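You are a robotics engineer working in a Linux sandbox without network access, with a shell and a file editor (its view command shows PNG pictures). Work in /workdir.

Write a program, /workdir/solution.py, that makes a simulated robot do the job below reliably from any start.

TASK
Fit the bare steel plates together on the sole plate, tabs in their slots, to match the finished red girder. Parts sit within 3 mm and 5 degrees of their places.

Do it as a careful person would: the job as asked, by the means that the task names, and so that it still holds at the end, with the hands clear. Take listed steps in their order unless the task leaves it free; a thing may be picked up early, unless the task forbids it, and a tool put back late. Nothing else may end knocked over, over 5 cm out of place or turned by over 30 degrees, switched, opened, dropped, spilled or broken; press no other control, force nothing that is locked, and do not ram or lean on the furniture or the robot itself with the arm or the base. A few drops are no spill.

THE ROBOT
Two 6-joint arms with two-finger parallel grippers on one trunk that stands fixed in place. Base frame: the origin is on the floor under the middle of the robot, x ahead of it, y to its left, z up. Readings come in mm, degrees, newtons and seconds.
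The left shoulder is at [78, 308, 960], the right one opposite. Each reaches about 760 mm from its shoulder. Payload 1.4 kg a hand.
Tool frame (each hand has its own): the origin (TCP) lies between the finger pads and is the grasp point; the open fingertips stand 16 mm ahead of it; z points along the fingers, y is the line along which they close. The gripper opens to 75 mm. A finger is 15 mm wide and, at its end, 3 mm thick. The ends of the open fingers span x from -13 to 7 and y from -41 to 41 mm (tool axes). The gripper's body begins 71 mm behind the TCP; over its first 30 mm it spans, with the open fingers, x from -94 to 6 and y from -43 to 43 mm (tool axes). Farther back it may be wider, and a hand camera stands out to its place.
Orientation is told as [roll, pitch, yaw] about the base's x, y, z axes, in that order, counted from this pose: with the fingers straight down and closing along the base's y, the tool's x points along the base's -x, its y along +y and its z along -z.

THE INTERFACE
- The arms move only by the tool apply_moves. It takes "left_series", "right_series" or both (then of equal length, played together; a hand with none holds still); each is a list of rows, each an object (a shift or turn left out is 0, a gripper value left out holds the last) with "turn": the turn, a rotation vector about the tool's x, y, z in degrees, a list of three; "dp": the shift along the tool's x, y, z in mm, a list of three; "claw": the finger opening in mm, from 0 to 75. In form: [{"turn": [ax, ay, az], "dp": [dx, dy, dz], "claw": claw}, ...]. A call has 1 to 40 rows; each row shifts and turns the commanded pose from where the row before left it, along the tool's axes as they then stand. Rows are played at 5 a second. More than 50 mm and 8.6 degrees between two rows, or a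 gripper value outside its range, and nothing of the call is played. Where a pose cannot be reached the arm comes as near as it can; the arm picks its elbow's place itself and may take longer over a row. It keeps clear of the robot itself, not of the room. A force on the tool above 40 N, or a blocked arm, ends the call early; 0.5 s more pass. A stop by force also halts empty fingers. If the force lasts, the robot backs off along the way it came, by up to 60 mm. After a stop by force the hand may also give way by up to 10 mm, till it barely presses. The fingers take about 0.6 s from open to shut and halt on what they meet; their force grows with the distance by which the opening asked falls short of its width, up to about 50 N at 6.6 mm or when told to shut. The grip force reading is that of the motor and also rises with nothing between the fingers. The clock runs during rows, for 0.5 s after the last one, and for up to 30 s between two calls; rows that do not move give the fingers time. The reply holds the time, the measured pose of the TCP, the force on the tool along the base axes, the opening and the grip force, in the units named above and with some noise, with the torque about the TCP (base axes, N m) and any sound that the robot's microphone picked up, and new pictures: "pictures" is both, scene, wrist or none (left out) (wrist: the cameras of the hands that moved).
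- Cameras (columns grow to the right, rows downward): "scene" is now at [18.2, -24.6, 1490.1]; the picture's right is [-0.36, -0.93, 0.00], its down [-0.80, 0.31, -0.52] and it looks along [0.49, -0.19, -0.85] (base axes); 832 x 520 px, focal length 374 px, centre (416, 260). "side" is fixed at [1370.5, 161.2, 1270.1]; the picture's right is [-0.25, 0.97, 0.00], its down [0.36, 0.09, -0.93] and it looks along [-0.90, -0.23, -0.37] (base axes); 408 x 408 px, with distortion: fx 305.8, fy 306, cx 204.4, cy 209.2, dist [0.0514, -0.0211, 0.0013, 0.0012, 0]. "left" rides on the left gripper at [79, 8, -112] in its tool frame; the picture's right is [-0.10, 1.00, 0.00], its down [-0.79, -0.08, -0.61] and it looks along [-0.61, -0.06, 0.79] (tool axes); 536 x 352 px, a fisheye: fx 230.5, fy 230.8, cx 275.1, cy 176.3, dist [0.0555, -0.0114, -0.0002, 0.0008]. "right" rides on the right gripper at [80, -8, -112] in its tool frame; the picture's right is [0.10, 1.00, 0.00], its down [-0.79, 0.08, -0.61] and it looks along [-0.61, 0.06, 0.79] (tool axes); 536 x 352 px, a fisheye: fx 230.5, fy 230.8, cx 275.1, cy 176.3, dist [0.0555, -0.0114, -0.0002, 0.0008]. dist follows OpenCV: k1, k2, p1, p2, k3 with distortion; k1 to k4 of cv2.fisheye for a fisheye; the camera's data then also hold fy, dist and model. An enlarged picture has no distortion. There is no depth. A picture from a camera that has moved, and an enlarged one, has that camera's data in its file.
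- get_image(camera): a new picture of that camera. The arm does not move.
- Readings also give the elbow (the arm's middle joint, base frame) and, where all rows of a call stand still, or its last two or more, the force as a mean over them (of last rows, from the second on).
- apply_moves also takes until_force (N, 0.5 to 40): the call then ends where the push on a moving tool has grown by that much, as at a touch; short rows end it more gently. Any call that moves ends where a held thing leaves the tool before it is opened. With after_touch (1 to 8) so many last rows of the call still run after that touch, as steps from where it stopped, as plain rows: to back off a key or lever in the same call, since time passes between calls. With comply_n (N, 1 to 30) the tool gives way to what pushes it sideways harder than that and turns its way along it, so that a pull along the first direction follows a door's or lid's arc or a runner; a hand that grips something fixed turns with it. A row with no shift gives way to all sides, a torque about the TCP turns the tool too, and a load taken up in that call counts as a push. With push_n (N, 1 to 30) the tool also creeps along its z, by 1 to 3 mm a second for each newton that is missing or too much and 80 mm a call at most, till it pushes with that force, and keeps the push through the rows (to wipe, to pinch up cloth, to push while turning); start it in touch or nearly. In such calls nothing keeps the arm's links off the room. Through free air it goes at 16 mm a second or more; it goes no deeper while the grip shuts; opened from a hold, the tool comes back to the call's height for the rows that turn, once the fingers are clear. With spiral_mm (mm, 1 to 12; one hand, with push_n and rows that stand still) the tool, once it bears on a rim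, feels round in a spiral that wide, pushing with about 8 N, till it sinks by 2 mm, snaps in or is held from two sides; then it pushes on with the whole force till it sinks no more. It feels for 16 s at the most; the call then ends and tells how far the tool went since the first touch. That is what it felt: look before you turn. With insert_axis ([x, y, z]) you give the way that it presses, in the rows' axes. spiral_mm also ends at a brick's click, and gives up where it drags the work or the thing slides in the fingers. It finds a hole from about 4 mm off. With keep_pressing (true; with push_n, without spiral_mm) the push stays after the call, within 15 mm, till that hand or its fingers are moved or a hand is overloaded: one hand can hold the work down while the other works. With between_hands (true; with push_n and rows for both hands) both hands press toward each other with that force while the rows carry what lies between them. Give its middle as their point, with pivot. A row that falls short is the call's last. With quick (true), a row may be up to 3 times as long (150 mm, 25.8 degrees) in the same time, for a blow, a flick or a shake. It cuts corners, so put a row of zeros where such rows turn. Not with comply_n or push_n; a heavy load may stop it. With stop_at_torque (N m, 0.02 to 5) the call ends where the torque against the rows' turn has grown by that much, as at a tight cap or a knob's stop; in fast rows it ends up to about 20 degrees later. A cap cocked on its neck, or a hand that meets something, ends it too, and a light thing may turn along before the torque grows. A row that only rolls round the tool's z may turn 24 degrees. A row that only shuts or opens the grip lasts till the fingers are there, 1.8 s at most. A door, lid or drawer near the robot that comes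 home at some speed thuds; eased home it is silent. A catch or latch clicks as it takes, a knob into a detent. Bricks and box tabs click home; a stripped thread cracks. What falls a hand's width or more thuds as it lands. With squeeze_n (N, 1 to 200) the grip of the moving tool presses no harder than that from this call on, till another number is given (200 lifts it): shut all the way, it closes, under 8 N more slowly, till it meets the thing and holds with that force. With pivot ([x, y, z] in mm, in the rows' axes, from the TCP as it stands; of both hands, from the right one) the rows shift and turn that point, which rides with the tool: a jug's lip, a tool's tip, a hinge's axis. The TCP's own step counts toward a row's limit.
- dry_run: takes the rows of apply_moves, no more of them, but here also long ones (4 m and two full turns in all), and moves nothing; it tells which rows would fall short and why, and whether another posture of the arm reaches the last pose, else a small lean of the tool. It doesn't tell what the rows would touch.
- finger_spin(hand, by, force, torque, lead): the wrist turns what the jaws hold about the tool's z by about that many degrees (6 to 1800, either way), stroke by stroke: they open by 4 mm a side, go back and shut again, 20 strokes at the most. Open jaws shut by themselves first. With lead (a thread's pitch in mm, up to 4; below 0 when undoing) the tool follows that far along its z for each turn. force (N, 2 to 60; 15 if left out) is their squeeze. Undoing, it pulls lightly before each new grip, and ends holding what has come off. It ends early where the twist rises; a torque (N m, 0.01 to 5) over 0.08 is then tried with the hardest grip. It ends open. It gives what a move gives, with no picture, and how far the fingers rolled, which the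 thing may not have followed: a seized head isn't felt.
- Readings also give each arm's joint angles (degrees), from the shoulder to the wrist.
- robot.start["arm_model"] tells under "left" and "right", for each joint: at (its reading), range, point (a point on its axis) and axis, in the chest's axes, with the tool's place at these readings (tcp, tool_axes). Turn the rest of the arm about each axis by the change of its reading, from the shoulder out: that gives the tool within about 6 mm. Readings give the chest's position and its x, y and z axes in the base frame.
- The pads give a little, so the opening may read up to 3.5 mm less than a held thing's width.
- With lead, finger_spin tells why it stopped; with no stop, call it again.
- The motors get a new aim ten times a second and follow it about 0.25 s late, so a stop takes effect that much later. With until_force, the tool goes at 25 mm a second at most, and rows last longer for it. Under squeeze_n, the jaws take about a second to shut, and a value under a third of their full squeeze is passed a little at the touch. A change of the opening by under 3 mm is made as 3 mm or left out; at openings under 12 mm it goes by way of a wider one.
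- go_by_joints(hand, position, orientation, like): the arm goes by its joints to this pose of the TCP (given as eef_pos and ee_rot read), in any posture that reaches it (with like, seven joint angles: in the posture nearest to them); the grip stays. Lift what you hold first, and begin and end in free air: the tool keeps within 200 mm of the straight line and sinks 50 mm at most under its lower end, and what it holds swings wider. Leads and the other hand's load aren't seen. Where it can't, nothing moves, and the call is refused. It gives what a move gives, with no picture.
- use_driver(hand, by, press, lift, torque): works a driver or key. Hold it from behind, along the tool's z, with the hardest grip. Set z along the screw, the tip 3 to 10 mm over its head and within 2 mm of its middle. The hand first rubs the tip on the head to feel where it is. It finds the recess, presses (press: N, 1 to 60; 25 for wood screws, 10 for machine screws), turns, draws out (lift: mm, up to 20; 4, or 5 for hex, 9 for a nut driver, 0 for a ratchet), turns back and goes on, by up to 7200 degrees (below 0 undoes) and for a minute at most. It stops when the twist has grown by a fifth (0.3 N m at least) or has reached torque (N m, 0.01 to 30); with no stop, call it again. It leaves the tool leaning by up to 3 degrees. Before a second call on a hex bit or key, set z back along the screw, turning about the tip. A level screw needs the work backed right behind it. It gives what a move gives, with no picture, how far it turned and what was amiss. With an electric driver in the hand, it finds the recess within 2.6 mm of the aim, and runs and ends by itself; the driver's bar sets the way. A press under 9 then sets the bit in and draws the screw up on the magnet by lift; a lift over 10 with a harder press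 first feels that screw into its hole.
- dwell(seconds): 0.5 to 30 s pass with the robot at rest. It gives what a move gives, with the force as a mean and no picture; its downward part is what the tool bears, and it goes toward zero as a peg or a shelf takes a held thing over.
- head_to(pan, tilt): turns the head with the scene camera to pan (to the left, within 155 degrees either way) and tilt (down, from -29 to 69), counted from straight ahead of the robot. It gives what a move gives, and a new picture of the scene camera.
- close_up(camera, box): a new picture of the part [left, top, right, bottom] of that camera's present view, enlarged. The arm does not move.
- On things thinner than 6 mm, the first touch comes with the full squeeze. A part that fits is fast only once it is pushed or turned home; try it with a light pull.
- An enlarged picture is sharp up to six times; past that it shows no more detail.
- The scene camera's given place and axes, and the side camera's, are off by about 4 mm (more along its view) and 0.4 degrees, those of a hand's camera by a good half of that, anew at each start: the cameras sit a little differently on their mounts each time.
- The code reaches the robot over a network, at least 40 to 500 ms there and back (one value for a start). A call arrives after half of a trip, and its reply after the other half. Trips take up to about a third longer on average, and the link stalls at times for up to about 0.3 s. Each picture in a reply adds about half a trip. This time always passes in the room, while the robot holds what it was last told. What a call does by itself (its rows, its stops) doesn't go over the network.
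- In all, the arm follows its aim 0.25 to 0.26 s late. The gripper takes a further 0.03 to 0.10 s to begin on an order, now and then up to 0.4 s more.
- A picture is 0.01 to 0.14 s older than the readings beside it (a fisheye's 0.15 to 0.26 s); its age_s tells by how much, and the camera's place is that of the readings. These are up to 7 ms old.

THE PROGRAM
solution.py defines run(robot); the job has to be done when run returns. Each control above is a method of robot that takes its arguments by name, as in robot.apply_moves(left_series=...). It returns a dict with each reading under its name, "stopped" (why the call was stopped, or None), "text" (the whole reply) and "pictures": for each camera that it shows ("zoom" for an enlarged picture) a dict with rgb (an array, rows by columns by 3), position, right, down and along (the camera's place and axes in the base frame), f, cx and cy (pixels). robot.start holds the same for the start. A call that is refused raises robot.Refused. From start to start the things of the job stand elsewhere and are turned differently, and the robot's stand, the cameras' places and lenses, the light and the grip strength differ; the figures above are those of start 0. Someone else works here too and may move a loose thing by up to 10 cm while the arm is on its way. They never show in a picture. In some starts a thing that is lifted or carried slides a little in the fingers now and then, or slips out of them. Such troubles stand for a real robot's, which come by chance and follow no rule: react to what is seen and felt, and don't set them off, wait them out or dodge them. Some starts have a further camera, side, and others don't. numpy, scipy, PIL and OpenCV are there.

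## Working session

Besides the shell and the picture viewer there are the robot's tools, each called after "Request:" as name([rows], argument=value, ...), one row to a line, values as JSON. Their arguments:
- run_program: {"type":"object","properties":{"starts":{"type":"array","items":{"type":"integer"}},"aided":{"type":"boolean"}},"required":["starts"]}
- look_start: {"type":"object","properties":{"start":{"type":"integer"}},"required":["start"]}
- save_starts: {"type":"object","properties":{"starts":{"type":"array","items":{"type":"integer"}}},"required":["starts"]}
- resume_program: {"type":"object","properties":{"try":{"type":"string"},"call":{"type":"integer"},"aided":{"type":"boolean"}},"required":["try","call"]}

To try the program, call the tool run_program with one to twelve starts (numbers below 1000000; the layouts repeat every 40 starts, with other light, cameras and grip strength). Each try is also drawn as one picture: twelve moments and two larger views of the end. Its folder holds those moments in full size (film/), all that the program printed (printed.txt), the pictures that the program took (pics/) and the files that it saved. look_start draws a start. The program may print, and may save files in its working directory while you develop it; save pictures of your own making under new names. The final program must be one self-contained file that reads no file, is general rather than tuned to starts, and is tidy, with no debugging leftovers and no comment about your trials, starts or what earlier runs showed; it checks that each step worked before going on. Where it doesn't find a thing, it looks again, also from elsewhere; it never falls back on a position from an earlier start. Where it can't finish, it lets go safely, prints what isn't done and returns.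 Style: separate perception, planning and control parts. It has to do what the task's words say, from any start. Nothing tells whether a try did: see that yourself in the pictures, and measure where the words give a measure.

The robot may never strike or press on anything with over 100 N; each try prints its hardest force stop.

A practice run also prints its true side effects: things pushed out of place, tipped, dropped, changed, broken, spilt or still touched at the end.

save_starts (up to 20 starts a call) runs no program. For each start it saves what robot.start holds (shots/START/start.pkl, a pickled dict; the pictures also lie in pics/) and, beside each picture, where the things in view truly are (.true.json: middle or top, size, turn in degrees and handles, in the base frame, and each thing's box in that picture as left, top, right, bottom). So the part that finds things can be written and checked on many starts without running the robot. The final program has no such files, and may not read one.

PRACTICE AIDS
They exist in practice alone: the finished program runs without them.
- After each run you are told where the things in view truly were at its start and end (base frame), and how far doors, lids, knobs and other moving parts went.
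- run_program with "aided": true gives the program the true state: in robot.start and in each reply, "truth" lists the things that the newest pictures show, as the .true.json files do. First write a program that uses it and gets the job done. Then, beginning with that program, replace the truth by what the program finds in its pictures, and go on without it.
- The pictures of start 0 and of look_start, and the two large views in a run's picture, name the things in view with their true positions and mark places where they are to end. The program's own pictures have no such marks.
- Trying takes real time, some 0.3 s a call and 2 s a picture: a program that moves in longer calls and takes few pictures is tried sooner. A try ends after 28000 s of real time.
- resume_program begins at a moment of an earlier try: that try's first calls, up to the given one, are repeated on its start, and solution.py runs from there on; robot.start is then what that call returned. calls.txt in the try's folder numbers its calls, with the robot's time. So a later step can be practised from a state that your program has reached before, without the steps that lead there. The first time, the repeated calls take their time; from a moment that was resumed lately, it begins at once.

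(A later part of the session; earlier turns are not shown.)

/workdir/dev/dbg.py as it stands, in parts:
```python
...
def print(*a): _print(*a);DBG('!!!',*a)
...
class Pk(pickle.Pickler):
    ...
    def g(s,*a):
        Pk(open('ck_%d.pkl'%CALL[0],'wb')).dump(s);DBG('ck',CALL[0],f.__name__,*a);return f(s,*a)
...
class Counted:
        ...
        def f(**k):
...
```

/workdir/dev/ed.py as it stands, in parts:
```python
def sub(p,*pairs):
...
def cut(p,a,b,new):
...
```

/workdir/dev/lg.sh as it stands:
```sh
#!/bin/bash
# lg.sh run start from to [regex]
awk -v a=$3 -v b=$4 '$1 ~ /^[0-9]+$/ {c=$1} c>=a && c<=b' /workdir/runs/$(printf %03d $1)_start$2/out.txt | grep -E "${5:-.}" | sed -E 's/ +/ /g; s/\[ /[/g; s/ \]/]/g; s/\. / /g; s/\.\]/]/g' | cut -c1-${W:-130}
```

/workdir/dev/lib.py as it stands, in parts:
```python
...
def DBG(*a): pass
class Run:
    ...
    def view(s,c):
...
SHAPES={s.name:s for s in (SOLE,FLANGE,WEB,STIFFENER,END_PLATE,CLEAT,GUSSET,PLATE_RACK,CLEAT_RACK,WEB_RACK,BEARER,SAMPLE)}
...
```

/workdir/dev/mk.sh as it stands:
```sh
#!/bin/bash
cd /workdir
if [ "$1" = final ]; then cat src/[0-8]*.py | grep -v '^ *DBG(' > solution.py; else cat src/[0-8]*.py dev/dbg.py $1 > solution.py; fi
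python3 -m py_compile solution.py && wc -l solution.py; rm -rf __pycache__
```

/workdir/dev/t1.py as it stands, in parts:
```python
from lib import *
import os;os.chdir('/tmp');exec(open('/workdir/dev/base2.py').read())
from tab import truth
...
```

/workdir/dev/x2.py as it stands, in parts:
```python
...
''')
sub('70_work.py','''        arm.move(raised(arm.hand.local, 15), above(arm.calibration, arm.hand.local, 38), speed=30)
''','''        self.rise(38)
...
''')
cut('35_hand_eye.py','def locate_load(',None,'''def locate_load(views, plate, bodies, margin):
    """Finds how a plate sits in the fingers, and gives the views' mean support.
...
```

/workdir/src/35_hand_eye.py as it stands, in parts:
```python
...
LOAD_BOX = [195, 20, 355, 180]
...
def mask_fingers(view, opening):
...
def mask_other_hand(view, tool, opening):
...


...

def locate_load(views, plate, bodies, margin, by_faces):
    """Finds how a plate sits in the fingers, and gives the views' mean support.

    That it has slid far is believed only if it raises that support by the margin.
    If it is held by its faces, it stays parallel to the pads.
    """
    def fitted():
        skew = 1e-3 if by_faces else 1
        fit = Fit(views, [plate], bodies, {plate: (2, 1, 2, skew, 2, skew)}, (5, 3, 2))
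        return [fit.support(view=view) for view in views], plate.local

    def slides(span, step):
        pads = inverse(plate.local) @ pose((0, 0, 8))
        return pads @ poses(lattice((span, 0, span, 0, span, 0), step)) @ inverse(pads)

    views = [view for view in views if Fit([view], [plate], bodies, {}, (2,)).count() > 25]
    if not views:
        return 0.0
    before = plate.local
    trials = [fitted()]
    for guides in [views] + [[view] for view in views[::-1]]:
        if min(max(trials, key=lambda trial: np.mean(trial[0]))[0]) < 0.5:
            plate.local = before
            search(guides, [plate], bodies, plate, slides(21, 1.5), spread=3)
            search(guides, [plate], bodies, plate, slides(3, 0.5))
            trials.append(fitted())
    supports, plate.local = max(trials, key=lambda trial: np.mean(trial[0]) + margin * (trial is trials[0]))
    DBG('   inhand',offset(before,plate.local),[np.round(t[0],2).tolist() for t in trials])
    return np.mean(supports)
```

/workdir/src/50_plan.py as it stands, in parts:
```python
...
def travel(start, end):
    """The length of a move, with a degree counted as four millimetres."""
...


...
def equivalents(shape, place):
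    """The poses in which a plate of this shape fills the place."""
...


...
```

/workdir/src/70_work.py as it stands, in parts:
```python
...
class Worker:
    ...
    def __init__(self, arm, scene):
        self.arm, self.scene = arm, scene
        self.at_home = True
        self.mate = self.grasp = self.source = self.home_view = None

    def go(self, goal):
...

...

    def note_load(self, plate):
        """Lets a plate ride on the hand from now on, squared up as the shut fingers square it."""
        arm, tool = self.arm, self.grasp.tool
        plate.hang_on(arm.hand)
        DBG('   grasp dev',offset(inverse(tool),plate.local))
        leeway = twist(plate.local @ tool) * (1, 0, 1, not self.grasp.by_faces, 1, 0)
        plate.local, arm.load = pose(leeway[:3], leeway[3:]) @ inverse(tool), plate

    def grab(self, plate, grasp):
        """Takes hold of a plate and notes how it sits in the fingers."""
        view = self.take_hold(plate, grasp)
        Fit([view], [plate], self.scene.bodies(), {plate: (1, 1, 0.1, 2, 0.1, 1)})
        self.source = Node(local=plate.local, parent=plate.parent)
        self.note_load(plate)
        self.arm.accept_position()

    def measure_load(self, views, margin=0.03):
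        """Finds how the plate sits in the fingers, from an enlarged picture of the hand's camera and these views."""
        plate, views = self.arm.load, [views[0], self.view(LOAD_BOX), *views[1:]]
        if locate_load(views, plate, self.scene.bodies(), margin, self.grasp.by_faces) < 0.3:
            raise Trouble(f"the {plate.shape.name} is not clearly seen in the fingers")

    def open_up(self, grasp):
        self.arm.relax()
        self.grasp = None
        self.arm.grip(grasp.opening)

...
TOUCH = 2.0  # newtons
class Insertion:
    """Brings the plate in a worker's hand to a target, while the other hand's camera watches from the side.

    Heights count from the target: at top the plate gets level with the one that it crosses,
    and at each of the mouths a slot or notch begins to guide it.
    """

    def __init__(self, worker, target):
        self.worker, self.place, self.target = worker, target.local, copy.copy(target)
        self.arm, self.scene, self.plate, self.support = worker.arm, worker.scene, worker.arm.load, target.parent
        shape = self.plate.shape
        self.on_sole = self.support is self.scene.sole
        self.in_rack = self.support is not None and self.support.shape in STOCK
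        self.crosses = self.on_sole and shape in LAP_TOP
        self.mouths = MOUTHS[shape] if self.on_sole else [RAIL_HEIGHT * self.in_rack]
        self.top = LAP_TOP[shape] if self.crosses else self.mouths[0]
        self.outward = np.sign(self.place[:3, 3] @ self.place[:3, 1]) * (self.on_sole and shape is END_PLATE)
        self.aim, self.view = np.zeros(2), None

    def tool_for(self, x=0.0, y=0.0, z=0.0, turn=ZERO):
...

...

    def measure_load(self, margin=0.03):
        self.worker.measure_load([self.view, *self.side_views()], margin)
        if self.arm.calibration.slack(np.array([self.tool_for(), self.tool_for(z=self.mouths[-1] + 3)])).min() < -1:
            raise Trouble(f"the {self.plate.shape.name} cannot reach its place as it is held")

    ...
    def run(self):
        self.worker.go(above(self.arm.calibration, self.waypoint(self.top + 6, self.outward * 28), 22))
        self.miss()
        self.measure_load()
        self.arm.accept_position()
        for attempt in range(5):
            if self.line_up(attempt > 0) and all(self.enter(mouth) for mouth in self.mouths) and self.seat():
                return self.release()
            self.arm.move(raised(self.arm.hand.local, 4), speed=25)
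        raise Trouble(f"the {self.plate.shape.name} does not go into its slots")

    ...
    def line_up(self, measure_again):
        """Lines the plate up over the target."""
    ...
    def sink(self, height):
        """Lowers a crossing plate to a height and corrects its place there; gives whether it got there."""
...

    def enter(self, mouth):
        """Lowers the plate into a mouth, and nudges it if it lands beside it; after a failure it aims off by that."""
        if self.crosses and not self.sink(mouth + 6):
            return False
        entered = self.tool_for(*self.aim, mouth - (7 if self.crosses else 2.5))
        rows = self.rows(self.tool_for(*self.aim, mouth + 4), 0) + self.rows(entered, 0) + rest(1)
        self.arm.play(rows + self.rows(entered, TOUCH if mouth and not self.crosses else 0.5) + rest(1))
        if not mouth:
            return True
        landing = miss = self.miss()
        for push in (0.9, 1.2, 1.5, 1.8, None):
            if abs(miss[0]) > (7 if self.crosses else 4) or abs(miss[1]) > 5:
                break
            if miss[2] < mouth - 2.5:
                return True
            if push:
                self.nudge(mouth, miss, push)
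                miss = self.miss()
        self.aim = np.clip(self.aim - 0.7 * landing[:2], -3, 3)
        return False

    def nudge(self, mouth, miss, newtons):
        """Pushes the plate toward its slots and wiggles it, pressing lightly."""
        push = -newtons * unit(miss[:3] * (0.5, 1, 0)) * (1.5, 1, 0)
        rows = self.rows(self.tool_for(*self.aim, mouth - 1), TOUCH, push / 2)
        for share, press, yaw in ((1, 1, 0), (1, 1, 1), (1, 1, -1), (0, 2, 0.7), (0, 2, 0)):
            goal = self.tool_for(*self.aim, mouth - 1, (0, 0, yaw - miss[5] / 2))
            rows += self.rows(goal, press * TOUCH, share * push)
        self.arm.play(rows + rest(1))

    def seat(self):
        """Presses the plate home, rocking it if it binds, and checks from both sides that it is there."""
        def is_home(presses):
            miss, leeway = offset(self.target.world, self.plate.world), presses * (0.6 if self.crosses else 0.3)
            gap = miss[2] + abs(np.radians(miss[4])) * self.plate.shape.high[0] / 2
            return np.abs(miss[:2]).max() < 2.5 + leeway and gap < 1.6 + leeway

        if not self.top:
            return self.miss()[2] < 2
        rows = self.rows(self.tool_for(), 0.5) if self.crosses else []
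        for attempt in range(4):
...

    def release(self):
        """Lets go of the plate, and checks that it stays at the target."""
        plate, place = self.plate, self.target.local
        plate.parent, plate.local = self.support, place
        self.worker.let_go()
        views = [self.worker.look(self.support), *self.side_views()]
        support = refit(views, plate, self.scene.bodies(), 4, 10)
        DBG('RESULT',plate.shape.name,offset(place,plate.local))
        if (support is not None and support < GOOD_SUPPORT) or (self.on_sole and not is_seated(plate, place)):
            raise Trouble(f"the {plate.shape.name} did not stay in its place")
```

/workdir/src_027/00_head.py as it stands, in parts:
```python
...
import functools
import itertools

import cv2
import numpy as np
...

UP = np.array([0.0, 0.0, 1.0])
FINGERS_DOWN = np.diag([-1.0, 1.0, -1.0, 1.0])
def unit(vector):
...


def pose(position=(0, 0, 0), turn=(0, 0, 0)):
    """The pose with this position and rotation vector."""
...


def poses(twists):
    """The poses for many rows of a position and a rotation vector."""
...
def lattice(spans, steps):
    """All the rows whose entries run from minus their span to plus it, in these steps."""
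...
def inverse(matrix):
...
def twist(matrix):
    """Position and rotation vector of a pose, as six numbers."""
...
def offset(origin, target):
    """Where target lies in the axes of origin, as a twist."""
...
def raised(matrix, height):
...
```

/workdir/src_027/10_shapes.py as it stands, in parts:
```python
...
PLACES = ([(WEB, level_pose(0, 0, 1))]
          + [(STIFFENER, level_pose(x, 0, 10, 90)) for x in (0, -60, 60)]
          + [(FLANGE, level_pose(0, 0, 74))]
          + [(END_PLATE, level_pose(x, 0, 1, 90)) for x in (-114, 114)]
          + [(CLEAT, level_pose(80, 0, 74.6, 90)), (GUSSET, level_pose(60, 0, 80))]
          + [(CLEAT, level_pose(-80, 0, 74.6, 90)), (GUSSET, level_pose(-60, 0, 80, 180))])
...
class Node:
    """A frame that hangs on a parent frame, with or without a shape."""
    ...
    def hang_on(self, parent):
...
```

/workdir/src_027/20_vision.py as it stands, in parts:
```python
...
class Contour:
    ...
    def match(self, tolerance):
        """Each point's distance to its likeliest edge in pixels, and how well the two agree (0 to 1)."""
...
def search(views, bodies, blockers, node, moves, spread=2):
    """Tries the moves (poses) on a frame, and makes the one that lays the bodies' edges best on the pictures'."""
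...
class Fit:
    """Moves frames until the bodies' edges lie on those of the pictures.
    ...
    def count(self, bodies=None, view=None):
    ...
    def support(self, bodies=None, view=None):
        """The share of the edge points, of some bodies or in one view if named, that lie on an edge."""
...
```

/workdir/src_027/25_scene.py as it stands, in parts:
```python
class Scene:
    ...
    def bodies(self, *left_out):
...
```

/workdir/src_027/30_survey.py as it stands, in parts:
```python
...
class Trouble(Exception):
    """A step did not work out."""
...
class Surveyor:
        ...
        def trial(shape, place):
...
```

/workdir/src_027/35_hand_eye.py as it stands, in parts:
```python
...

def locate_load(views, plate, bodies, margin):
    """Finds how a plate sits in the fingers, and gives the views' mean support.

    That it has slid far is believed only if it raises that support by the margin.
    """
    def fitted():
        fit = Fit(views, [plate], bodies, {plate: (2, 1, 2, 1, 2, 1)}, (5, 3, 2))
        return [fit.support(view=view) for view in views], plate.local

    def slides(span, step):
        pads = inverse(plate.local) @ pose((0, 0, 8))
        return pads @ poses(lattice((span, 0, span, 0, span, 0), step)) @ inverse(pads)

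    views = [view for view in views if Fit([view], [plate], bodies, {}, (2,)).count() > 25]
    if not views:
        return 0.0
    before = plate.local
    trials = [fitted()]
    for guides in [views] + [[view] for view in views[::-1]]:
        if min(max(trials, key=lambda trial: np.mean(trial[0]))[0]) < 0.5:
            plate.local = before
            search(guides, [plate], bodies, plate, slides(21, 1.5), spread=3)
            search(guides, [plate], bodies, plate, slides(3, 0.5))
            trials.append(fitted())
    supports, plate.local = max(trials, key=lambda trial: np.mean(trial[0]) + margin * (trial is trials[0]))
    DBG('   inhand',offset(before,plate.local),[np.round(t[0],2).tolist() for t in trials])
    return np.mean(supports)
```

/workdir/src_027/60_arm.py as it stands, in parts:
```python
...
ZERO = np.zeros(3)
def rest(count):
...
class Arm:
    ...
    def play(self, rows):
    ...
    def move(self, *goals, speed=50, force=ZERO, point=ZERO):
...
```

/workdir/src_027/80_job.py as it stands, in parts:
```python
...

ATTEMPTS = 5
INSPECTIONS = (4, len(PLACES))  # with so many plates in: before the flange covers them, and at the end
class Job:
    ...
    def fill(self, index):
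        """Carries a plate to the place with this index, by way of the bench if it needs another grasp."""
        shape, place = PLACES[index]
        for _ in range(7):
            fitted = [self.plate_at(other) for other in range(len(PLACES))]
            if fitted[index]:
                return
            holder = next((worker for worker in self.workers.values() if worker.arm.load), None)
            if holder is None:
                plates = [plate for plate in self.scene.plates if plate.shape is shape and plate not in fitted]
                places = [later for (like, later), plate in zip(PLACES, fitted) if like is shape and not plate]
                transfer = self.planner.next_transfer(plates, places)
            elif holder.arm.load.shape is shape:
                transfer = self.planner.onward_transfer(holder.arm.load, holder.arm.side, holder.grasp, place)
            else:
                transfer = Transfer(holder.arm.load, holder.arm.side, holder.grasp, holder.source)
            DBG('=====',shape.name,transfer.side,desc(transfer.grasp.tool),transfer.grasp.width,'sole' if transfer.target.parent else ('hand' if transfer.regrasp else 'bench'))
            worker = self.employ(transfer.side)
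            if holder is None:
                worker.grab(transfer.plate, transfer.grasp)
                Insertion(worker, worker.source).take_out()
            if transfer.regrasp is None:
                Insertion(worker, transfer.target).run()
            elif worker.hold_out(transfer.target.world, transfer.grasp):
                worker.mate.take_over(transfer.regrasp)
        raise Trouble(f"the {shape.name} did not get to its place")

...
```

View /workdir/v/a.png

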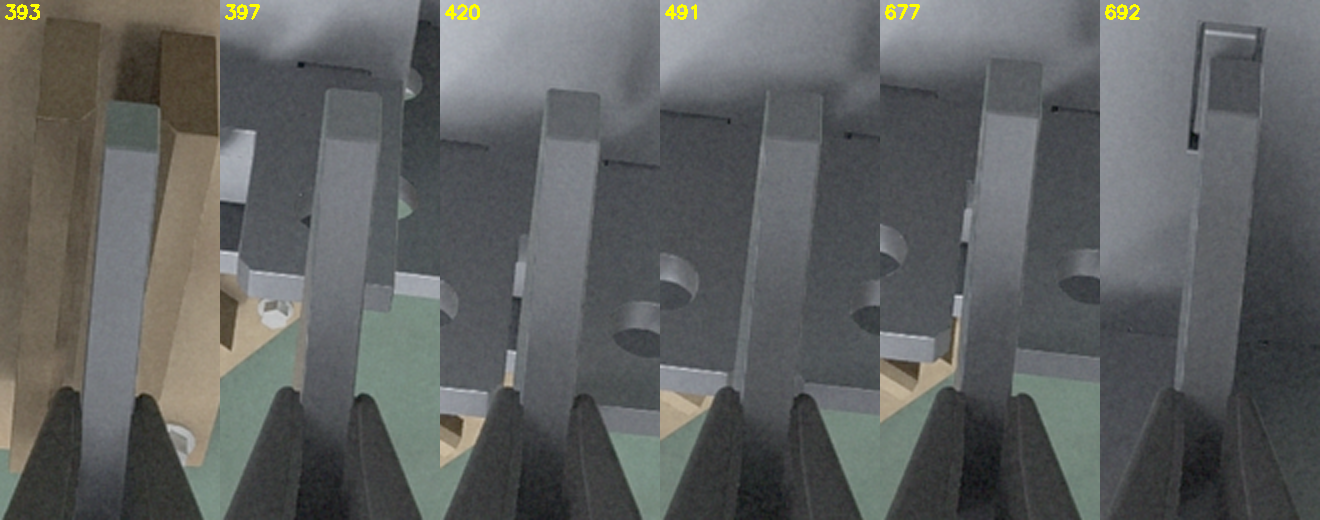

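```bash
cd /workdir; python3 - <<'E'
import sys;sys.path.insert(0,'/workdir/dev')
from ed import *
cut('35_hand_eye.py','def locate_load',None,'''def locate_load(views, plate, bodies, margin, by_faces):
    """Finds how a plate sits in the fingers, and gives the views' mean support.

    It slides most easily along the fingers, and stays parallel to the pads if they hold it by its faces.
    That it has slid far is believed only if it raises the support by the margin.
    """
    def fitted():
        skew = 1e-3 if by_faces else 1
        fit = Fit(views, [plate], bodies, {pads: (ACROSS, 1, 4, skew, PIVOT, skew)}, (5, 3, 2))
        return [fit.support(view=view) for view in views], pads.local

    views = [view for view in views if Fit([view], [plate], bodies, {}, (2,)).count() > 25]
    if not views:
        return 0.0
    before = pose((0, 0, 8))
    pads = Node(local=before, parent=plate.parent)
    plate.hang_on(pads)
    trials = [fitted()]
    for slide in (4, 8):
        pads.local = before @ pose((0, 0, slide))
        trials.append(fitted())
    for guides in [views] + [[view] for view in views[::-1]]:
        if min(max(trials, key=lambda trial: np.mean(trial[0]))[0]) < 0.5:
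            pads.local = before
            for span, step, spread in ((21, 1.5, 3), (3, 0.5, 2)):
                search(guides, [plate], bodies, pads, poses(lattice((span, 0, span, 0, span, 0), step)), spread)
            trials.append(fitted())
    supports, pads.local = max(trials, key=lambda trial: np.mean(trial[0]) - margin * min(travel(before, trial[1]) / 15, 1))
    DBG('   inhand',offset(before,pads.local),[np.round(t[0],2).tolist() for t in trials])
    plate.hang_on(pads.parent)
    return np.mean(supports)


ACROSS, PIVOT = 0.4, 0.7


''')
E
cd dev; cat > inh2.py <<'E'
from lib import *
import lib,re,collections
def snap(local):
    n=local[:3,1];t=np.array([0,np.sign(n[1]),0.]);R=pose(turn=np.degrees(np.cross(n,t)))
    c=pose((0,0,8));L=c@R@inverse(c)@local;L[1,3]=0;return L
out=[]
for arg in sys.argv[2:]:
    n,st=map(int,arg.split('_'));R=Run(n,st);L=R.L;cur=None;look=None;meas=[];tmp=[]
    for l in open(R.d+'/out.txt'):
        m=re.match(r'===== (web|stiffener|end plate|cleat|gusset|flange plate) (left|right) .* (\S+) sole',l)
        if l.startswith('====='): cur=m.groups() if m else None;meas=[];seat=None
        m=re.match(r'(\d+) [lr] \[',l)
        if m: mv=int(m[1])
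        if 'inhand' in l and cur:
            c=mv+1
            while c+1 in R.f: c+=1
            meas.append((mv+1,c,c-1 if c-1>mv+1 and 'zoom' in R.f[c-1] else None))
        if ' miss ' in l and cur and len(meas)==2:
            z=float(l.split('[')[1].split()[2])
            if seat is None or z<seat[0]: seat=(z,mv+1)
        if cur and len(meas)==3:
            if seat and seat[0]<6.5:
                e=L[meas[0][0]];hand=e['world']@inverse(e['cam'])
                def load(e,hand): return min([i for i,(nm,w) in enumerate(e['bodies']) if nm==cur[0]],key=lambda i:(abs((inverse(hand)@e['bodies'][i][1])[1,3])+np.linalg.norm((inverse(hand)@e['bodies'][i][1])[:3,3])/5))
                i=load(e,hand);g=L[meas[0][0]-2]
                if 'bodies' not in g: cur=None;continue
                loc0=inverse(g['world']@inverse(g['cam']))@g['bodies'][i][1];face=cur[2]=='6.0'
                if face: loc0=snap(loc0)
                es=L[seat[1]];hs=es['world']@inverse(es['cam']);e2=L[meas[1][0]];old=inverse(e2['world']@inverse(e2['cam']))@e2['bodies'][i][1]
                pl=min([es['bodies'][0][1]@v for s,p in PLACES if s.name==cur[0] for v in equivalents(s,p)],key=lambda v:travel(v,hs@old))
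                V=[]
                for a,b,c in meas[:2]:
                    vs=[R.view(a),R.view(b)]+([R.view(c)] if c else []);h=vs[0].camera.parent.local
                    for v in vs[:2]: mask_fingers(v,float(cur[2]))
                    for v in vs[2:]: mask_other_hand(v,h,float(cur[2]))
                    V.append((vs,h,L[a]['bodies']))
                res=[offset(pl,hs@old)]
                for lib.ACROSS,lib.PIVOT in ((0.4,0.7),(0.15,0.3)):
                    loc=loc0
                    for vs,h,bod in V:
                        B=[Node(SHAPES[nm],w) for nm,w in bod];B[i].parent=Node(local=h);B[i].local=loc
                        locate_load(vs,B[i],B,0.03,face);loc=B[i].local
                    res.append(offset(pl,hs@loc))
                out.append((arg,seat[1],cur[0],np.array(res)))
            cur=None
pickle.dump(out,open(sys.argv[1],'wb'))
E
time (python3 inh2.py /tmp/w/a.pkl 27_57 27_51 27_48 23_35 19_29 27_53 & python3 inh2.py /tmp/w/b.pkl 27_37 23_37 23_48 27_58 27_50 19_31 27_55; wait); python3 - <<'E'
import pickle,numpy as np
np.set_printoptions(precision=2,suppress=True,linewidth=200)
o=pickle.load(open('/tmp/w/a.pkl','rb'))+pickle.load(open('/tmp/w/b.pkl','rb'))
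for nm in sorted({x[2] for x in o}):
    v=np.array([x[3] for x in o if x[2]==nm]);print(nm,len(v),*[np.sqrt((v[:,k]**2).mean(0))[[0,1,2,4]] for k in range(3)])
for x in o:
    if abs(x[3][:,[0,2]]).max()>1.7: print(*x[:3],*x[3][:,[0,1,2,4]].round(1))
E
```

```text
cleat 21 [61.13 15.14 14.53  1.27] [61.16 15.2  14.53  0.35] [61.16 15.19 14.53  0.36]
end plate 20 [7.04 0.37 3.25 4.9 ] [0.26 0.3  0.31 0.28] [0.24 0.3  0.31 0.3 ]
flange plate 13 [0.25 0.53 0.27 0.17] [0.25 0.54 0.26 0.16] [0.25 0.54 0.26 0.15]
gusset 20 [1.16 0.61 6.5  2.31] [0.99 0.6  1.83 1.36] [0.99 0.61 1.84 1.39]
stiffener 39 [0.67 0.49 0.92 1.01] [0.49 0.73 0.44 0.26] [0.35 0.66 0.43 0.28]
web 13 [0.62 0.24 0.56 0.16] [0.4  0.3  0.62 0.13] [0.34 0.3  0.6  0.19]
27_57 49 web [-1.9  0.2  0.2  0.2] [-1.   0.1  0.6 -0.1] [-0.3  0.1  0.3 -0.5]
27_57 320 end plate [-10.7  -0.1  -7.5   8.3] [0.5 0.2 0.  0. ] [ 0.3  0.2 -0.1  0.4]
27_57 415 gusset [ 1.8  0.7  4.5 -1. ] [-0.8  0.2  2.1  4.4] [-0.7  0.2  2.1  4.3]
27_57 566 gusset [-2.7  1.3  7.4 -0.2] [-2.3  1.2  6.6  0.1] [-2.3  1.2  6.6  0.2]
27_57 690 gusset [ 0.1  0.9  0.6 -0.3] [ 2.1  0.5  0.6 -3.8] [ 1.7  0.5  1.  -4. ]
27_57 720 cleat [-280.1  -69.3  -66.5    0.7] [-280.2  -69.6  -66.6    0.8] [-280.3  -69.6  -66.6    0.9]
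27_51 165 stiffener [ 1.8  0.2  2.9 -3.6] [-0.3  0.3  0.2  0.3] [-0.2  0.3  0.2  0.4]
27_51 308 cleat [ 1.4 -0.5  2.8 -3.7] [-2.  -0.4  0.7  0.1] [-1.7 -0.4  0.7  0. ]
27_51 373 gusset [-0.8 -0.7 -3.5 -0.9] [ 0.1 -1.   0.6 -0.2] [ 0.2 -1.   0.6 -0.1]
23_35 84 stiffener [ 0.2 -0.5  1.8 -0.5] [ 0.2 -0.7  1.8 -0.5] [ 0.2 -0.7  1.8 -0.5]
23_35 294 cleat [ 2.1 -0.1  1.8 -3.8] [ 0.1 -0.1  0.2 -0.6] [-0.1 -0.1  0.1 -0.6]
23_35 331 gusset [ 2.2 -0.5  4.1 -1.3] [ 1.6 -0.6  4.  -1.2] [ 1.7 -0.6  4.1 -1.2]
19_29 185 stiffener [ 0.9  0.3  2.2 -2.3] [ 1.8  1.6 -0.1 -0.5] [ 0.9  0.7  0.2 -0.6]
27_53 187 stiffener [ 2.9  0.4  3.2 -4. ] [0.4 0.2 0.3 0.1] [ 0.4  0.2  0.3 -0.1]
27_53 454 gusset [  0.8  -0.4 -27.2  10.1] [ 0.5 -0.1  0.2  0.1] [ 0.5 -0.1  0.2  0.1]
23_37 349 end plate [-29.6  -0.8 -12.4  20.2] [-0.2  0.3  0.1  0.1] [-0.1  0.3  0.1 -0.1]
27_58 481 gusset [ 2.2 -0.4  1.6 -0.3] [ 0.3 -0.6 -0.   0. ] [ 0.4 -0.6  0.   0. ]
19_31 394 cleat [ 0.8 -0.4 -0.   0.1] [ 1.8 -1.7 -0.6  0.2] [ 1.3 -1.4 -0.5  0.2]
real	1m48.605s
user	3m17.287s
sys	0m7.705s
```

```bash
cd /workdir/dev; sed -e 's/^                res=\[offset/                lib.DBG=print if cur[0]=="gusset" and seat[1]<450 else lambda *a:0\n&/' inh2.py > inh3.py; python3 inh3.py /tmp/w/c.pkl 27_57 23_35 | sed -E 's/ +/ /g'; W=130 bash lg.sh 23 35 300 345 'inhand|miss|dev|==='
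```

```text
 inhand [ 0.21 -0.02 -0.9 -0. -0.58 0. ] [[0.63, 0.75], [0.51, 0.51], [0.49, 0.17]]
 inhand [ 0.42 -0.47 1.63 -0. 5.38 0. ] [[0.43, 0.58], [0.3, 0.67], [0.21, 0.68], [0.5, 0.6]]
 inhand [ 0.12 -0.02 -0.87 -0. -0.33 0. ] [[0.64, 0.74], [0.55, 0.29], [0.49, 0.16]]
 inhand [ 0.47 -0.47 1.66 -0. 5.04 0. ] [[0.46, 0.58], [0.14, 0.7], [0.14, 0.7], [0.49, 0.6], [0.32, 0.74], [0.23, 0.46]]
 inhand [ 0.56 -0. -0.34 0. -0.16 0. ] [[0.49, 0.46, 0.65], [0.54, 0.52, 0.34], [0.38, 0.43, 0.1], [0.49, 0.47, 0.65], [0.48, 0.46, 0.65], [0.49, 0.46, 0.65], [0.53, 0.55, 0.29]]
 inhand [ 0.03 -0.07 -0.53 -0. 0.44 -0. ] [[0.47, 0.48, 0.62], [0.47, 0.48, 0.62], [0.53, 0.42, 0.26], [0.47, 0.48, 0.62], [0.47, 0.48, 0.62], [0.48, 0.48, 0.61], [0.45, 0.54, 0.11]]
 inhand [ 0.33 0.01 -0.35 0. 0.14 0. ] [[0.52, 0.47, 0.62], [0.53, 0.47, 0.58], [0.37, 0.43, 0.1], [0.53, 0.49, 0.6], [0.49, 0.46, 0.65], [0.49, 0.47, 0.63], [0.53, 0.54, 0.29]]
 inhand [ 0.16 -0.05 -0.48 -0. 0.12 -0. ] [[0.48, 0.5, 0.6], [0.47, 0.5, 0.6], [0.49, 0.41, 0.16], [0.48, 0.5, 0.6], [0.47, 0.49, 0.61], [0.47, 0.51, 0.58], [0.43, 0.51, 0.09]]
 inhand [ 0.03 -0.14 0.21 -0. 0.74 0. ] [[0.61, 0.64, 0.63], [0.56, 0.57, 0.43], [0.54, 0.52, 0.12]]
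 inhand [-0.79 0.12 1.08 -0. -4.13 -0. ] [[0.55, 0.61, 0.43], [0.53, 0.55, 0.43], [0.55, 0.52, 0.4], [0.56, 0.6, 0.61]]
 inhand [ 0.09 -0.14 0.05 -0. 0.52 0. ] [[0.61, 0.62, 0.63], [0.56, 0.58, 0.42], [0.54, 0.51, 0.09]]
 inhand [-0.77 0.11 1.19 -0. -3.93 -0. ] [[0.52, 0.53, 0.22], [0.54, 0.49, 0.4], [0.54, 0.49, 0.39], [0.57, 0.6, 0.6]]
===== gusset right [-7.3 0 37.3 0 -40 0] 6.0 sole
 grasp dev [-0 0.3 0.5 0.9 0.1 0.5]
 inhand [-0.5 -0.3 -0.1 -0.5 -0.2 -0.8] [[0.51, 0.49, 0.65], [0.5, 0.49, 0.65], [0.51, 0.49, 0.65], [0.47, 0.51, 0.63], [0.46, 0.5
 miss [-2.9 -0.6 75 0.3 0.5 -0.2]
 inhand [-0.1 0 0.4 -0.4 0.3 0.7] [[0.53, 0.5, 0.65]]
 miss [1.2 -0.9 44 -0.1 -0 0.2]
 miss [0.6 0.5 25.3 0.2 0.1 0]
 miss [0.4 0.8 9.7 0.8 0.2 0.2]
 miss [2 -0.5 4.5 0.2 -0.6 -0.1]
 miss [2.2 -0.5 4.1 0.3 -1.3 -0.2]
 miss [2.3 0.1 4.1 0.5 -1.2 -0.1]
 miss [2.2 0.7 4.1 0.7 -1.2 -0.2]
 miss [-1.8 -0.2 56.3 0.3 0.5 -0.2]
 inhand [0.2 0.8 -2.7 1.1 1.4 0.4] [[0.36, 0.59, 0.49], [0.41, 0.45, 0.56], [0.41, 0.45, 0.56], [0.33, 0.39, 0.19], [0.39, 0.5, 0.
 miss [-0.3 -0.2 43.3 -0.1 0 -0.1]
```

```bash
cd /workdir; python3 - <<'E'
import sys;sys.path.insert(0,'/workdir/dev')
from ed import *
cut('35_hand_eye.py','def locate_load',None,'''def locate_load(views, plate, bodies, margin, by_faces):
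    """Finds how a plate sits in the fingers, and gives the views' mean support.

    It slides most easily along the fingers, and stays parallel to the pads if they hold it by its faces.
    That it has slid far is believed only if it raises the support by the margin.
    """
    def fitted(guess):
        pads.local, skew = guess, 1e-3 if by_faces else 1
        fit = Fit(views, [plate], bodies, {pads: (ACROSS, 1, 4, skew, PIVOT, skew)}, (5, 3, 2))
        supports = [fit.support(view=view) for view in views]
        mean = np.average(supports, weights=[min(fit.count(view=view), 120) + 1 for view in views])
        DBG('      trial',offset(before,pads.local),np.round(supports,2).tolist(),[int(fit.count(view=view)) for view in views])
        return mean - margin * min(travel(before, pads.local) / 15, 1), mean, min(supports), pads.local

    views = [view for view in views if Fit([view], [plate], bodies, {}, (2,)).count() > 25]
    if not views:
        return 0.0
    before = pose((0, 0, 8))
    pads = Node(local=before, parent=plate.parent)
    plate.hang_on(pads)
    best = max((fitted(raised(before, slide)) for slide in (0, 4, 8)), key=FIRST)
    for guides in [views] + [[view] for view in views[::-1]]:
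        if best[2] < 0.5:
            pads.local = before
            for span, step, spread in ((21, 1.5, 3), (3, 0.5, 2)):
                search(guides, [plate], bodies, pads, poses(lattice((span, 0, span, 0, span, 0), step)), spread)
            best = max(best, fitted(pads.local), key=FIRST)
    _, support, _, pads.local = best
    DBG('   inhand',offset(before,pads.local),'%.2f'%support)
    plate.hang_on(pads.parent)
    return support


ACROSS, PIVOT = 0.4, 0.7


''')
sub('00_head.py','import itertools\n','import itertools\nimport operator\n','UP = np.array','FIRST = operator.itemgetter(0)\nUP = np.array')
E
cd dev;  python3 inh3.py /tmp/w/c.pkl 27_57 23_35 | sed -E 's/ +/ /g' | head -24; cat > inhs.py <<'E'
import pickle,numpy as np
np.set_printoptions(precision=2,suppress=True,linewidth=200)
o=pickle.load(open('/tmp/w/a.pkl','rb'))+pickle.load(open('/tmp/w/b.pkl','rb'))
o=[x for x in o if not (x[0]=='27_57' and x[1]>500)]
for nm in sorted({x[2] for x in o}):
    v=np.array([x[3] for x in o if x[2]==nm]);print(nm,len(v),*[np.sqrt((v[:,k]**2).mean(0))[[0,1,2,4]] for k in (1,2)])
for x in o:
    if abs(x[3][1:,[0,1,2]]).max()>1.4: print(*x[:3],*x[3][1:,[0,1,2,4]].round(1))
E
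(python3 inh2.py /tmp/w/a.pkl 27_57 27_51 27_48 23_35 19_29 27_53 & python3 inh2.py /tmp/w/b.pkl 27_37 23_37 23_48 27_58 27_50 19_31 27_55; wait); python3 inhs.py
```

```text
 trial [ 0.21 -0.02 -0.9 -0. -0.58 0. ] [0.63, 0.75] [59, 148]
 trial [ 1.33 0.13 2.58 -0. -0.24 -0. ] [0.51, 0.51] [63, 154]
 trial [0.17 0.57 8.69 0. 0.13 0. ] [0.49, 0.17] [62, 141]
 inhand [ 0.21 -0.02 -0.9 -0. -0.58 0. ] 0.71
 trial [ 0.22 -0.49 -3.68 0. 0.23 0. ] [0.43, 0.58] [52, 84]
 trial [ 0.98 -0.57 1.04 0. 0.48 0. ] [0.3, 0.67] [54, 92]
 trial [ 0.38 -0.66 1.32 0. 0.23 0. ] [0.21, 0.68] [54, 93]
 trial [ 0.42 -0.47 1.63 -0. 5.38 0. ] [0.5, 0.6] [54, 91]
 inhand [ 0.42 -0.47 1.63 -0. 5.38 0. ] 0.56
 trial [ 0.12 -0.02 -0.87 -0. -0.33 0. ] [0.64, 0.74] [59, 150]
 trial [ 0. 0.2 3.04 0. -0.12 0. ] [0.55, 0.29] [61, 154]
 trial [-0.03 0.58 8.74 0. -0.03 0. ] [0.49, 0.16] [62, 141]
 inhand [ 0.12 -0.02 -0.87 -0. -0.33 0. ] 0.70
 trial [ 0.03 -0.49 -4.55 -0. 0.03 0. ] [0.46, 0.58] [51, 80]
 trial [ 0.11 -0.75 2.11 -0. 0.01 0. ] [0.14, 0.7] [54, 95]
 trial [ 0.09 -0.75 2.22 -0. 0.02 0. ] [0.14, 0.7] [54, 95]
 trial [ 0.47 -0.47 1.66 -0. 5.04 0. ] [0.49, 0.6] [54, 92]
 trial [ 6.98 0.05 2.32 -0. 2.84 -0. ] [0.32, 0.74] [68, 90]
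 trial [-0.69 -0.61 4.96 0. 7.52 0. ] [0.23, 0.46] [53, 95]
 inhand [ 6.98 0.05 2.32 -0. 2.84 -0. ] 0.56
 trial [ 0.56 -0. -0.35 0. -0.21 0. ] [0.49, 0.46, 0.65] [29, 60, 171]
 trial [-0.64 0.07 0.92 0. -0.03 0. ] [0.54, 0.52, 0.34] [29, 59, 168]
 trial [ 0.39 0.51 7.75 0. -0.05 -0. ] [0.38, 0.43, 0.1] [33, 72, 163]
 trial [ 0.56 -0. -0.34 0. -0.16 0. ] [0.49, 0.47, 0.65] [29, 60, 171]
cleat 19 [0.84 0.68 0.42 0.3 ] [0.72 0.62 0.39 0.31]
end plate 20 [0.26 0.3  0.31 0.28] [0.24 0.3  0.32 0.3 ]
flange plate 13 [0.25 0.54 0.26 0.16] [0.25 0.54 0.26 0.15]
gusset 17 [0.77 0.55 1.12 1.16] [1.54 0.58 1.05 0.68]
stiffener 39 [0.49 0.73 0.44 0.26] [0.34 0.66 0.43 0.28]
web 13 [0.4  0.3  0.62 0.13] [0.38 0.3  0.6  0.2 ]
27_57 415 gusset [-0.8  0.2  2.1  4.4] [-5.4  0.7 -0.5  2.1]
27_51 308 cleat [-2.  -0.4  0.7  0.1] [-1.7 -0.4  0.7  0. ]
23_35 84 stiffener [ 0.2 -0.7  1.8 -0.5] [ 0.2 -0.7  1.8 -0.5]
23_35 331 gusset [ 1.6 -0.7  3.9 -1.3] [ 1.6 -0.6  4.  -1.1]
19_29 105 stiffener [ 1.6  1.7 -0.5 -0.2] [ 0.7  1.  -0.2 -0.3]
19_29 146 stiffener [ 0.6 -2.6 -0.8 -0. ] [ 0.7 -2.8 -0.9  0. ]
19_29 185 stiffener [ 1.8  1.6 -0.1 -0.5] [ 0.9  0.7  0.2 -0.6]
19_31 394 cleat [ 1.8 -1.7 -0.6  0.2] [ 1.3 -1.4 -0.5  0.2]
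```

```bash
cd /workdir; python3 - <<'E'
import sys;sys.path.insert(0,'/workdir/dev')
from ed import *
cut('35_hand_eye.py','def locate_load',None,'''def locate_load(views, plate, bodies, margin):
    """Finds how a plate sits in the fingers, and gives the views' mean support.

    It slides most easily along the fingers. That it has moved far is believed only if it raises the support by the margin.
    """
    def fitted(guess):
        pads.local = guess
        fit = Fit(views, [plate], bodies, {pads: (ACROSS, 1, 4, SKEW, PIVOT, SKEW)}, (5, 3, 2))
        supports = [fit.support(view=view) for view in views]
        mean = np.average(supports, weights=[min(fit.count(view=view), 120) + 1 for view in views])
        moved = np.linalg.norm(offset(before, pads.local) / (4, 2, 15, 8, 4, 8))
        return mean - margin * min(moved, 1), mean, min(supports), pads.local

    views = [view for view in views if Fit([view], [plate], bodies, {}, (2,)).count() > 25]
    if not views:
        return 0.0
    before = pose((0, 0, 8))
    pads = Node(local=before, parent=plate.parent)
    plate.hang_on(pads)
    best = max((fitted(raised(before, slide)) for slide in (0, 4, 8)), key=FIRST)
    for guides in [views] + [[view] for view in views[::-1]]:
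        if best[2] < 0.5:
            pads.local = before
            for span, step, spread in ((21, 1.5, 3), (3, 0.5, 2)):
                search(guides, [plate], bodies, pads, poses(lattice((span, 0, span, 0, span, 0), step)), spread)
            best = max(best, fitted(pads.local), key=FIRST)
    _, support, _, pads.local = best
    DBG('   inhand',offset(before,pads.local),'%.2f %.2f'%best[1:3],len(views))
    plate.hang_on(pads.parent)
    return support


ACROSS, PIVOT, SKEW = 0.2, 0.4, 1


''')
E
cd dev; sed -i -e 's/for lib.ACROSS,lib.PIVOT in .*/for lib.SKEW in (1,0.001):/' -e 's/locate_load(vs,B\[i\],B,0.03,face);loc=B\[i\].local/locate_load(vs,B[i],B,0.05);loc=snap(B[i].local) if face else B[i].local/' inh2.py
(python3 inh2.py /tmp/w/a.pkl 27_57 27_51 27_48 23_35 19_29 27_53 & python3 inh2.py /tmp/w/b.pkl 27_37 23_37 23_48 27_58 27_50 19_31 27_55; wait); python3 inhs.py
```

```text
cleat 19 [0.68 0.44 0.35 0.42] [0.7  0.44 0.38 0.29]
end plate 20 [0.29 0.25 0.34 0.29] [0.29 0.25 0.34 0.31]
flange plate 13 [0.25 0.54 0.26 0.15] [0.28 0.54 0.28 0.19]
gusset 17 [1.15 0.52 1.05 0.55] [0.8  0.53 2.33 0.46]
stiffener 39 [0.42 0.42 0.5  0.27] [0.42 0.42 0.54 0.25]
web 13 [0.31 0.24 0.57 0.18] [0.3  0.23 0.6  0.18]
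27_57 415 gusset [ 3.2  0.6  0.1 -0.6] [ 0.2  0.7  8.6 -0.7]
27_51 129 stiffener [-1.4  0.2  2.  -0.3] [-1.4  0.2  2.1 -0.5]
27_51 308 cleat [-1.6 -0.5  0.7  0.1] [-1.8 -0.5  0.7  0.3]
23_35 84 stiffener [ 0.4 -0.7  1.8 -0.5] [ 0.2 -0.7  1.8 -0.5]
23_35 331 gusset [ 2.1 -0.6  4.  -1.3] [ 1.6 -0.6  4.  -1.1]
```

```bash
cd /workdir; python3 - <<'E'
import sys;sys.path.insert(0,'/workdir/dev')
from ed import *
sub('35_hand_eye.py','(ACROSS, 1, 4, SKEW, PIVOT, SKEW)','(0.2, 1, 4, 1, 0.4, 1)','''ACROSS, PIVOT, SKEW = 0.2, 0.4, 1


''','','''    It slides most easily along the fingers. That it has moved far is believed only if it raises the support by the margin.
''','''    It slides most easily along the fingers; a large move is believed only if it raises the support by the margin.
''')
cut('70_work.py','    def note_load','    def grab(self','''    def note_load(self, plate):
        """Lets a plate ride on the hand from now on."""
        plate.hang_on(self.arm.hand)
        DBG('   grasp dev',offset(inverse(self.grasp.tool),plate.local))
        self.arm.load, self.is_balked = plate, False
        self.square_load()

    def square_load(self):
        """Takes from the plate's pose in the hand what the shut fingers rule out."""
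        plate, tool = self.arm.load, self.grasp.tool
        leeway = twist(plate.local @ tool) * (1, 0, 1, not self.grasp.by_faces, 1, 0)
        plate.local = pose(leeway[:3], leeway[3:]) @ inverse(tool)

''')
cut('70_work.py','    def measure_load(self, views','    def open_up','''    def measure_load(self, views, margin=0.05):
        """Finds how the plate sits in the fingers, from an enlarged picture of the hand's camera and these views."""
        plate = self.arm.load
        if locate_load([views[0], self.view(LOAD_BOX), *views[1:]], plate, self.scene.bodies(), margin) < 0.3:
            raise Trouble(f"the {plate.shape.name} is not clearly seen in the fingers")
        if self.grasp.by_faces:
            self.square_load()

''')
sub('70_work.py','''        self.at_home = True
        self.mate''','''        self.at_home, self.is_balked = True, False
        self.mate''','def measure_load(self, margin=0.03)','def measure_load(self, margin=0.05)',
'''        self.aim, self.view = np.zeros(2), None
''','''        self.guess, self.lead, self.view = np.zeros(2), np.zeros(2), None
''','''    and at each of the mouths a slot or notch begins to guide it.
''','''    and at each of the mouths a slot or notch begins to guide it. The slots are sought at guess
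    beside the target, and the arm aims off by lead from that, as earlier landings have taught it.
''','''        for attempt in range(5):
            if self.line_up(attempt > 0) and all(self.enter(mouth) for mouth in self.mouths) and self.seat():
                return self.release()
            self.arm.move(raised(self.arm.hand.local, 4), speed=25)
''','''        for attempt, aside in enumerate((0, 0, 1.2, -1.2)):
            self.guess = np.array([0, aside])
            if self.line_up(attempt > 0) and all(self.enter(mouth) for mouth in self.mouths) and self.seat():
                return self.release()
            self.arm.move(raised(self.arm.hand.local, 4), speed=25)
        self.worker.is_balked = self.on_sole
''')
cut('70_work.py','    def enter(self','    def release(self','''    def enter(self, mouth):
        """Lowers the plate into a mouth, and nudges it if it lands beside it; gives whether it went in."""
        if self.crosses and not self.sink(mouth + 6):
            return False
        aim = self.guess + self.lead
        entered = self.tool_for(*aim, mouth - (7 if self.crosses else 2.5))
        rows = self.rows(self.tool_for(*aim, mouth + 4), 0) + self.rows(entered, 0) + rest(1)
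        self.arm.play(rows + self.rows(entered, TOUCH if mouth and not self.crosses else 0.5) + rest(1))
        if not mouth:
            return True
        landing = miss = self.miss()
        for push in (0.9, 1.2, 1.5, 1.8, None):
            if abs(miss[0]) > (7 if self.crosses else 4) or abs(miss[1]) > 5:
                break
            if miss[2] < mouth - 2.5:
                return True
            if push:
                self.nudge(np.r_[aim, mouth - 1], miss, push)
                miss = self.miss()
        self.lead = np.clip(self.lead + 0.7 * (self.guess - landing[:2]), -3, 3)
        return False

    def nudge(self, aim, miss, newtons):
        """Pushes the plate toward its slots and wiggles it, pressing lightly."""
        push = newtons * np.r_[unit((self.guess - miss[:2]) * (0.5, 1)) * (1.5, 1), 0]
        rows = self.rows(self.tool_for(*aim), TOUCH, push / 2)
        for share, press, yaw in ((1, 1, 0), (1, 1, 1), (1, 1, -1), (0, 2, 0.7), (0, 2, 0)):
            rows += self.rows(self.tool_for(*aim, (0, 0, yaw - miss[5] / 2)), press * TOUCH, share * push)
        self.arm.play(rows + rest(1))

    def seat(self):
        """Presses the plate home, rocking it if it binds; gives whether it is far enough in to be let go."""
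        def is_home(leeway):
            miss = offset(self.target.world, self.plate.world)
            gap = miss[2] + abs(np.radians(miss[4])) * self.plate.shape.high[0] / 2
            return np.abs(miss[:2]).max() < 2.5 + min(leeway, 2) and gap < 1.6 + leeway

        if not self.top:
            return self.miss()[2] < 2
        rows = self.rows(self.tool_for(), 0.5) if self.crosses else []
        for attempt, leeway in enumerate((0, 0.6, 1.2, 7) if self.crosses else (0, 0.3, 0.6, 0.9)):
            rock = np.array([(1, 0, 1), (-1, 1, -1), (0, -1, 0)]) * (1 + attempt / 2) if attempt else []
            for turn in (*rock, ZERO):
                rows += self.rows(self.tool_for(turn=turn), TOUCH + attempt)
            self.arm.play(rows + rest(1))
            if np.abs(self.miss()[:2]).max() > 5:
                return False
            if is_home(leeway) or attempt == 1:
                self.measure_load(margin=0.12)
                if is_home(leeway):
                    return True
            rows = []
        return False

''')
sub('80_job.py','ATTEMPTS = 5','ATTEMPTS = 7','''            elif holder.arm.load.shape is shape:
''','''            elif holder.arm.load.shape is shape and not (holder.is_balked and holder.source.parent in self.scene.fixtures):
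''')
E
cat src/25_scene.py; grep -E '=====|!!!|^ck' runs/027_start51/out.txt | sed -E 's/ +/ /g' | cut -c1-100 | grep -B1 '!!!'
```

```text
class Scene:
    """What is known of the bench: its outline, the sole plate, the fixtures and the loose plates."""

    def __init__(self, outline, sole, fixtures, plates):
        self.outline, self.sole, self.fixtures, self.plates = outline, sole, fixtures, plates
        self.bench_height = sole.local[2, 3]
        self.lost_at = {}

    def bodies(self, *left_out):
        return [body for body in (self.sole, *self.fixtures, *self.plates) if body not in left_out]

    def without(self, plates):
        twin = copy.copy(self)
        twin.plates = [plate for plate in self.plates if plate not in plates]
        return twin

    def put(self, plate, place):
        """Notes where a plate was found: on the sole plate if it sits in one of its places, and else loose."""
        if plate.shape is FLANGE and tilt_of(place) > 90:
            place = place @ pose(UP * GAUGE, (180, 0, 0))
        plate.parent, plate.local = self.sole, inverse(self.sole.world) @ place
        if not any(shape is plate.shape and is_seated(plate, seat) for shape, seat in PLACES):
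            plate.hang_on(None)

    def landmarks(self, support=None):
        """A support with all that stands on it, or else all that is on the bench."""
        supports = [support] if support else [self.sole, *self.fixtures]
        return [body for body in self.bodies() if any(body.rides_on(support) for support in supports)]


===== gusset right [ -9. 0. 37.9 0. -30. 0. ] 6.0 sole
!!! Trouble: stopped in row 9 (right hand): the held thing left the tool; the commanded pose is now 
--
===== gusset right [ -9. 0. 37.9 0. -30. 0. ] 6.0 sole
!!! Trouble: stopped in row 6 (right hand): the held thing left the tool; the commanded pose is now 
--
===== gusset right [ -9. 0. 37.9 0. -30. 0. ] 6.0 sole
!!! Trouble: stopped in row 6 (right hand): the held thing left the tool; the commanded pose is now 
--
ck 566 leave
!!! The girder is complete.
```

```bash
cd /workdir; bash dev/mk.sh; rm -rf src_028; cp -r src src_028
```

```text
2700 solution.py
```

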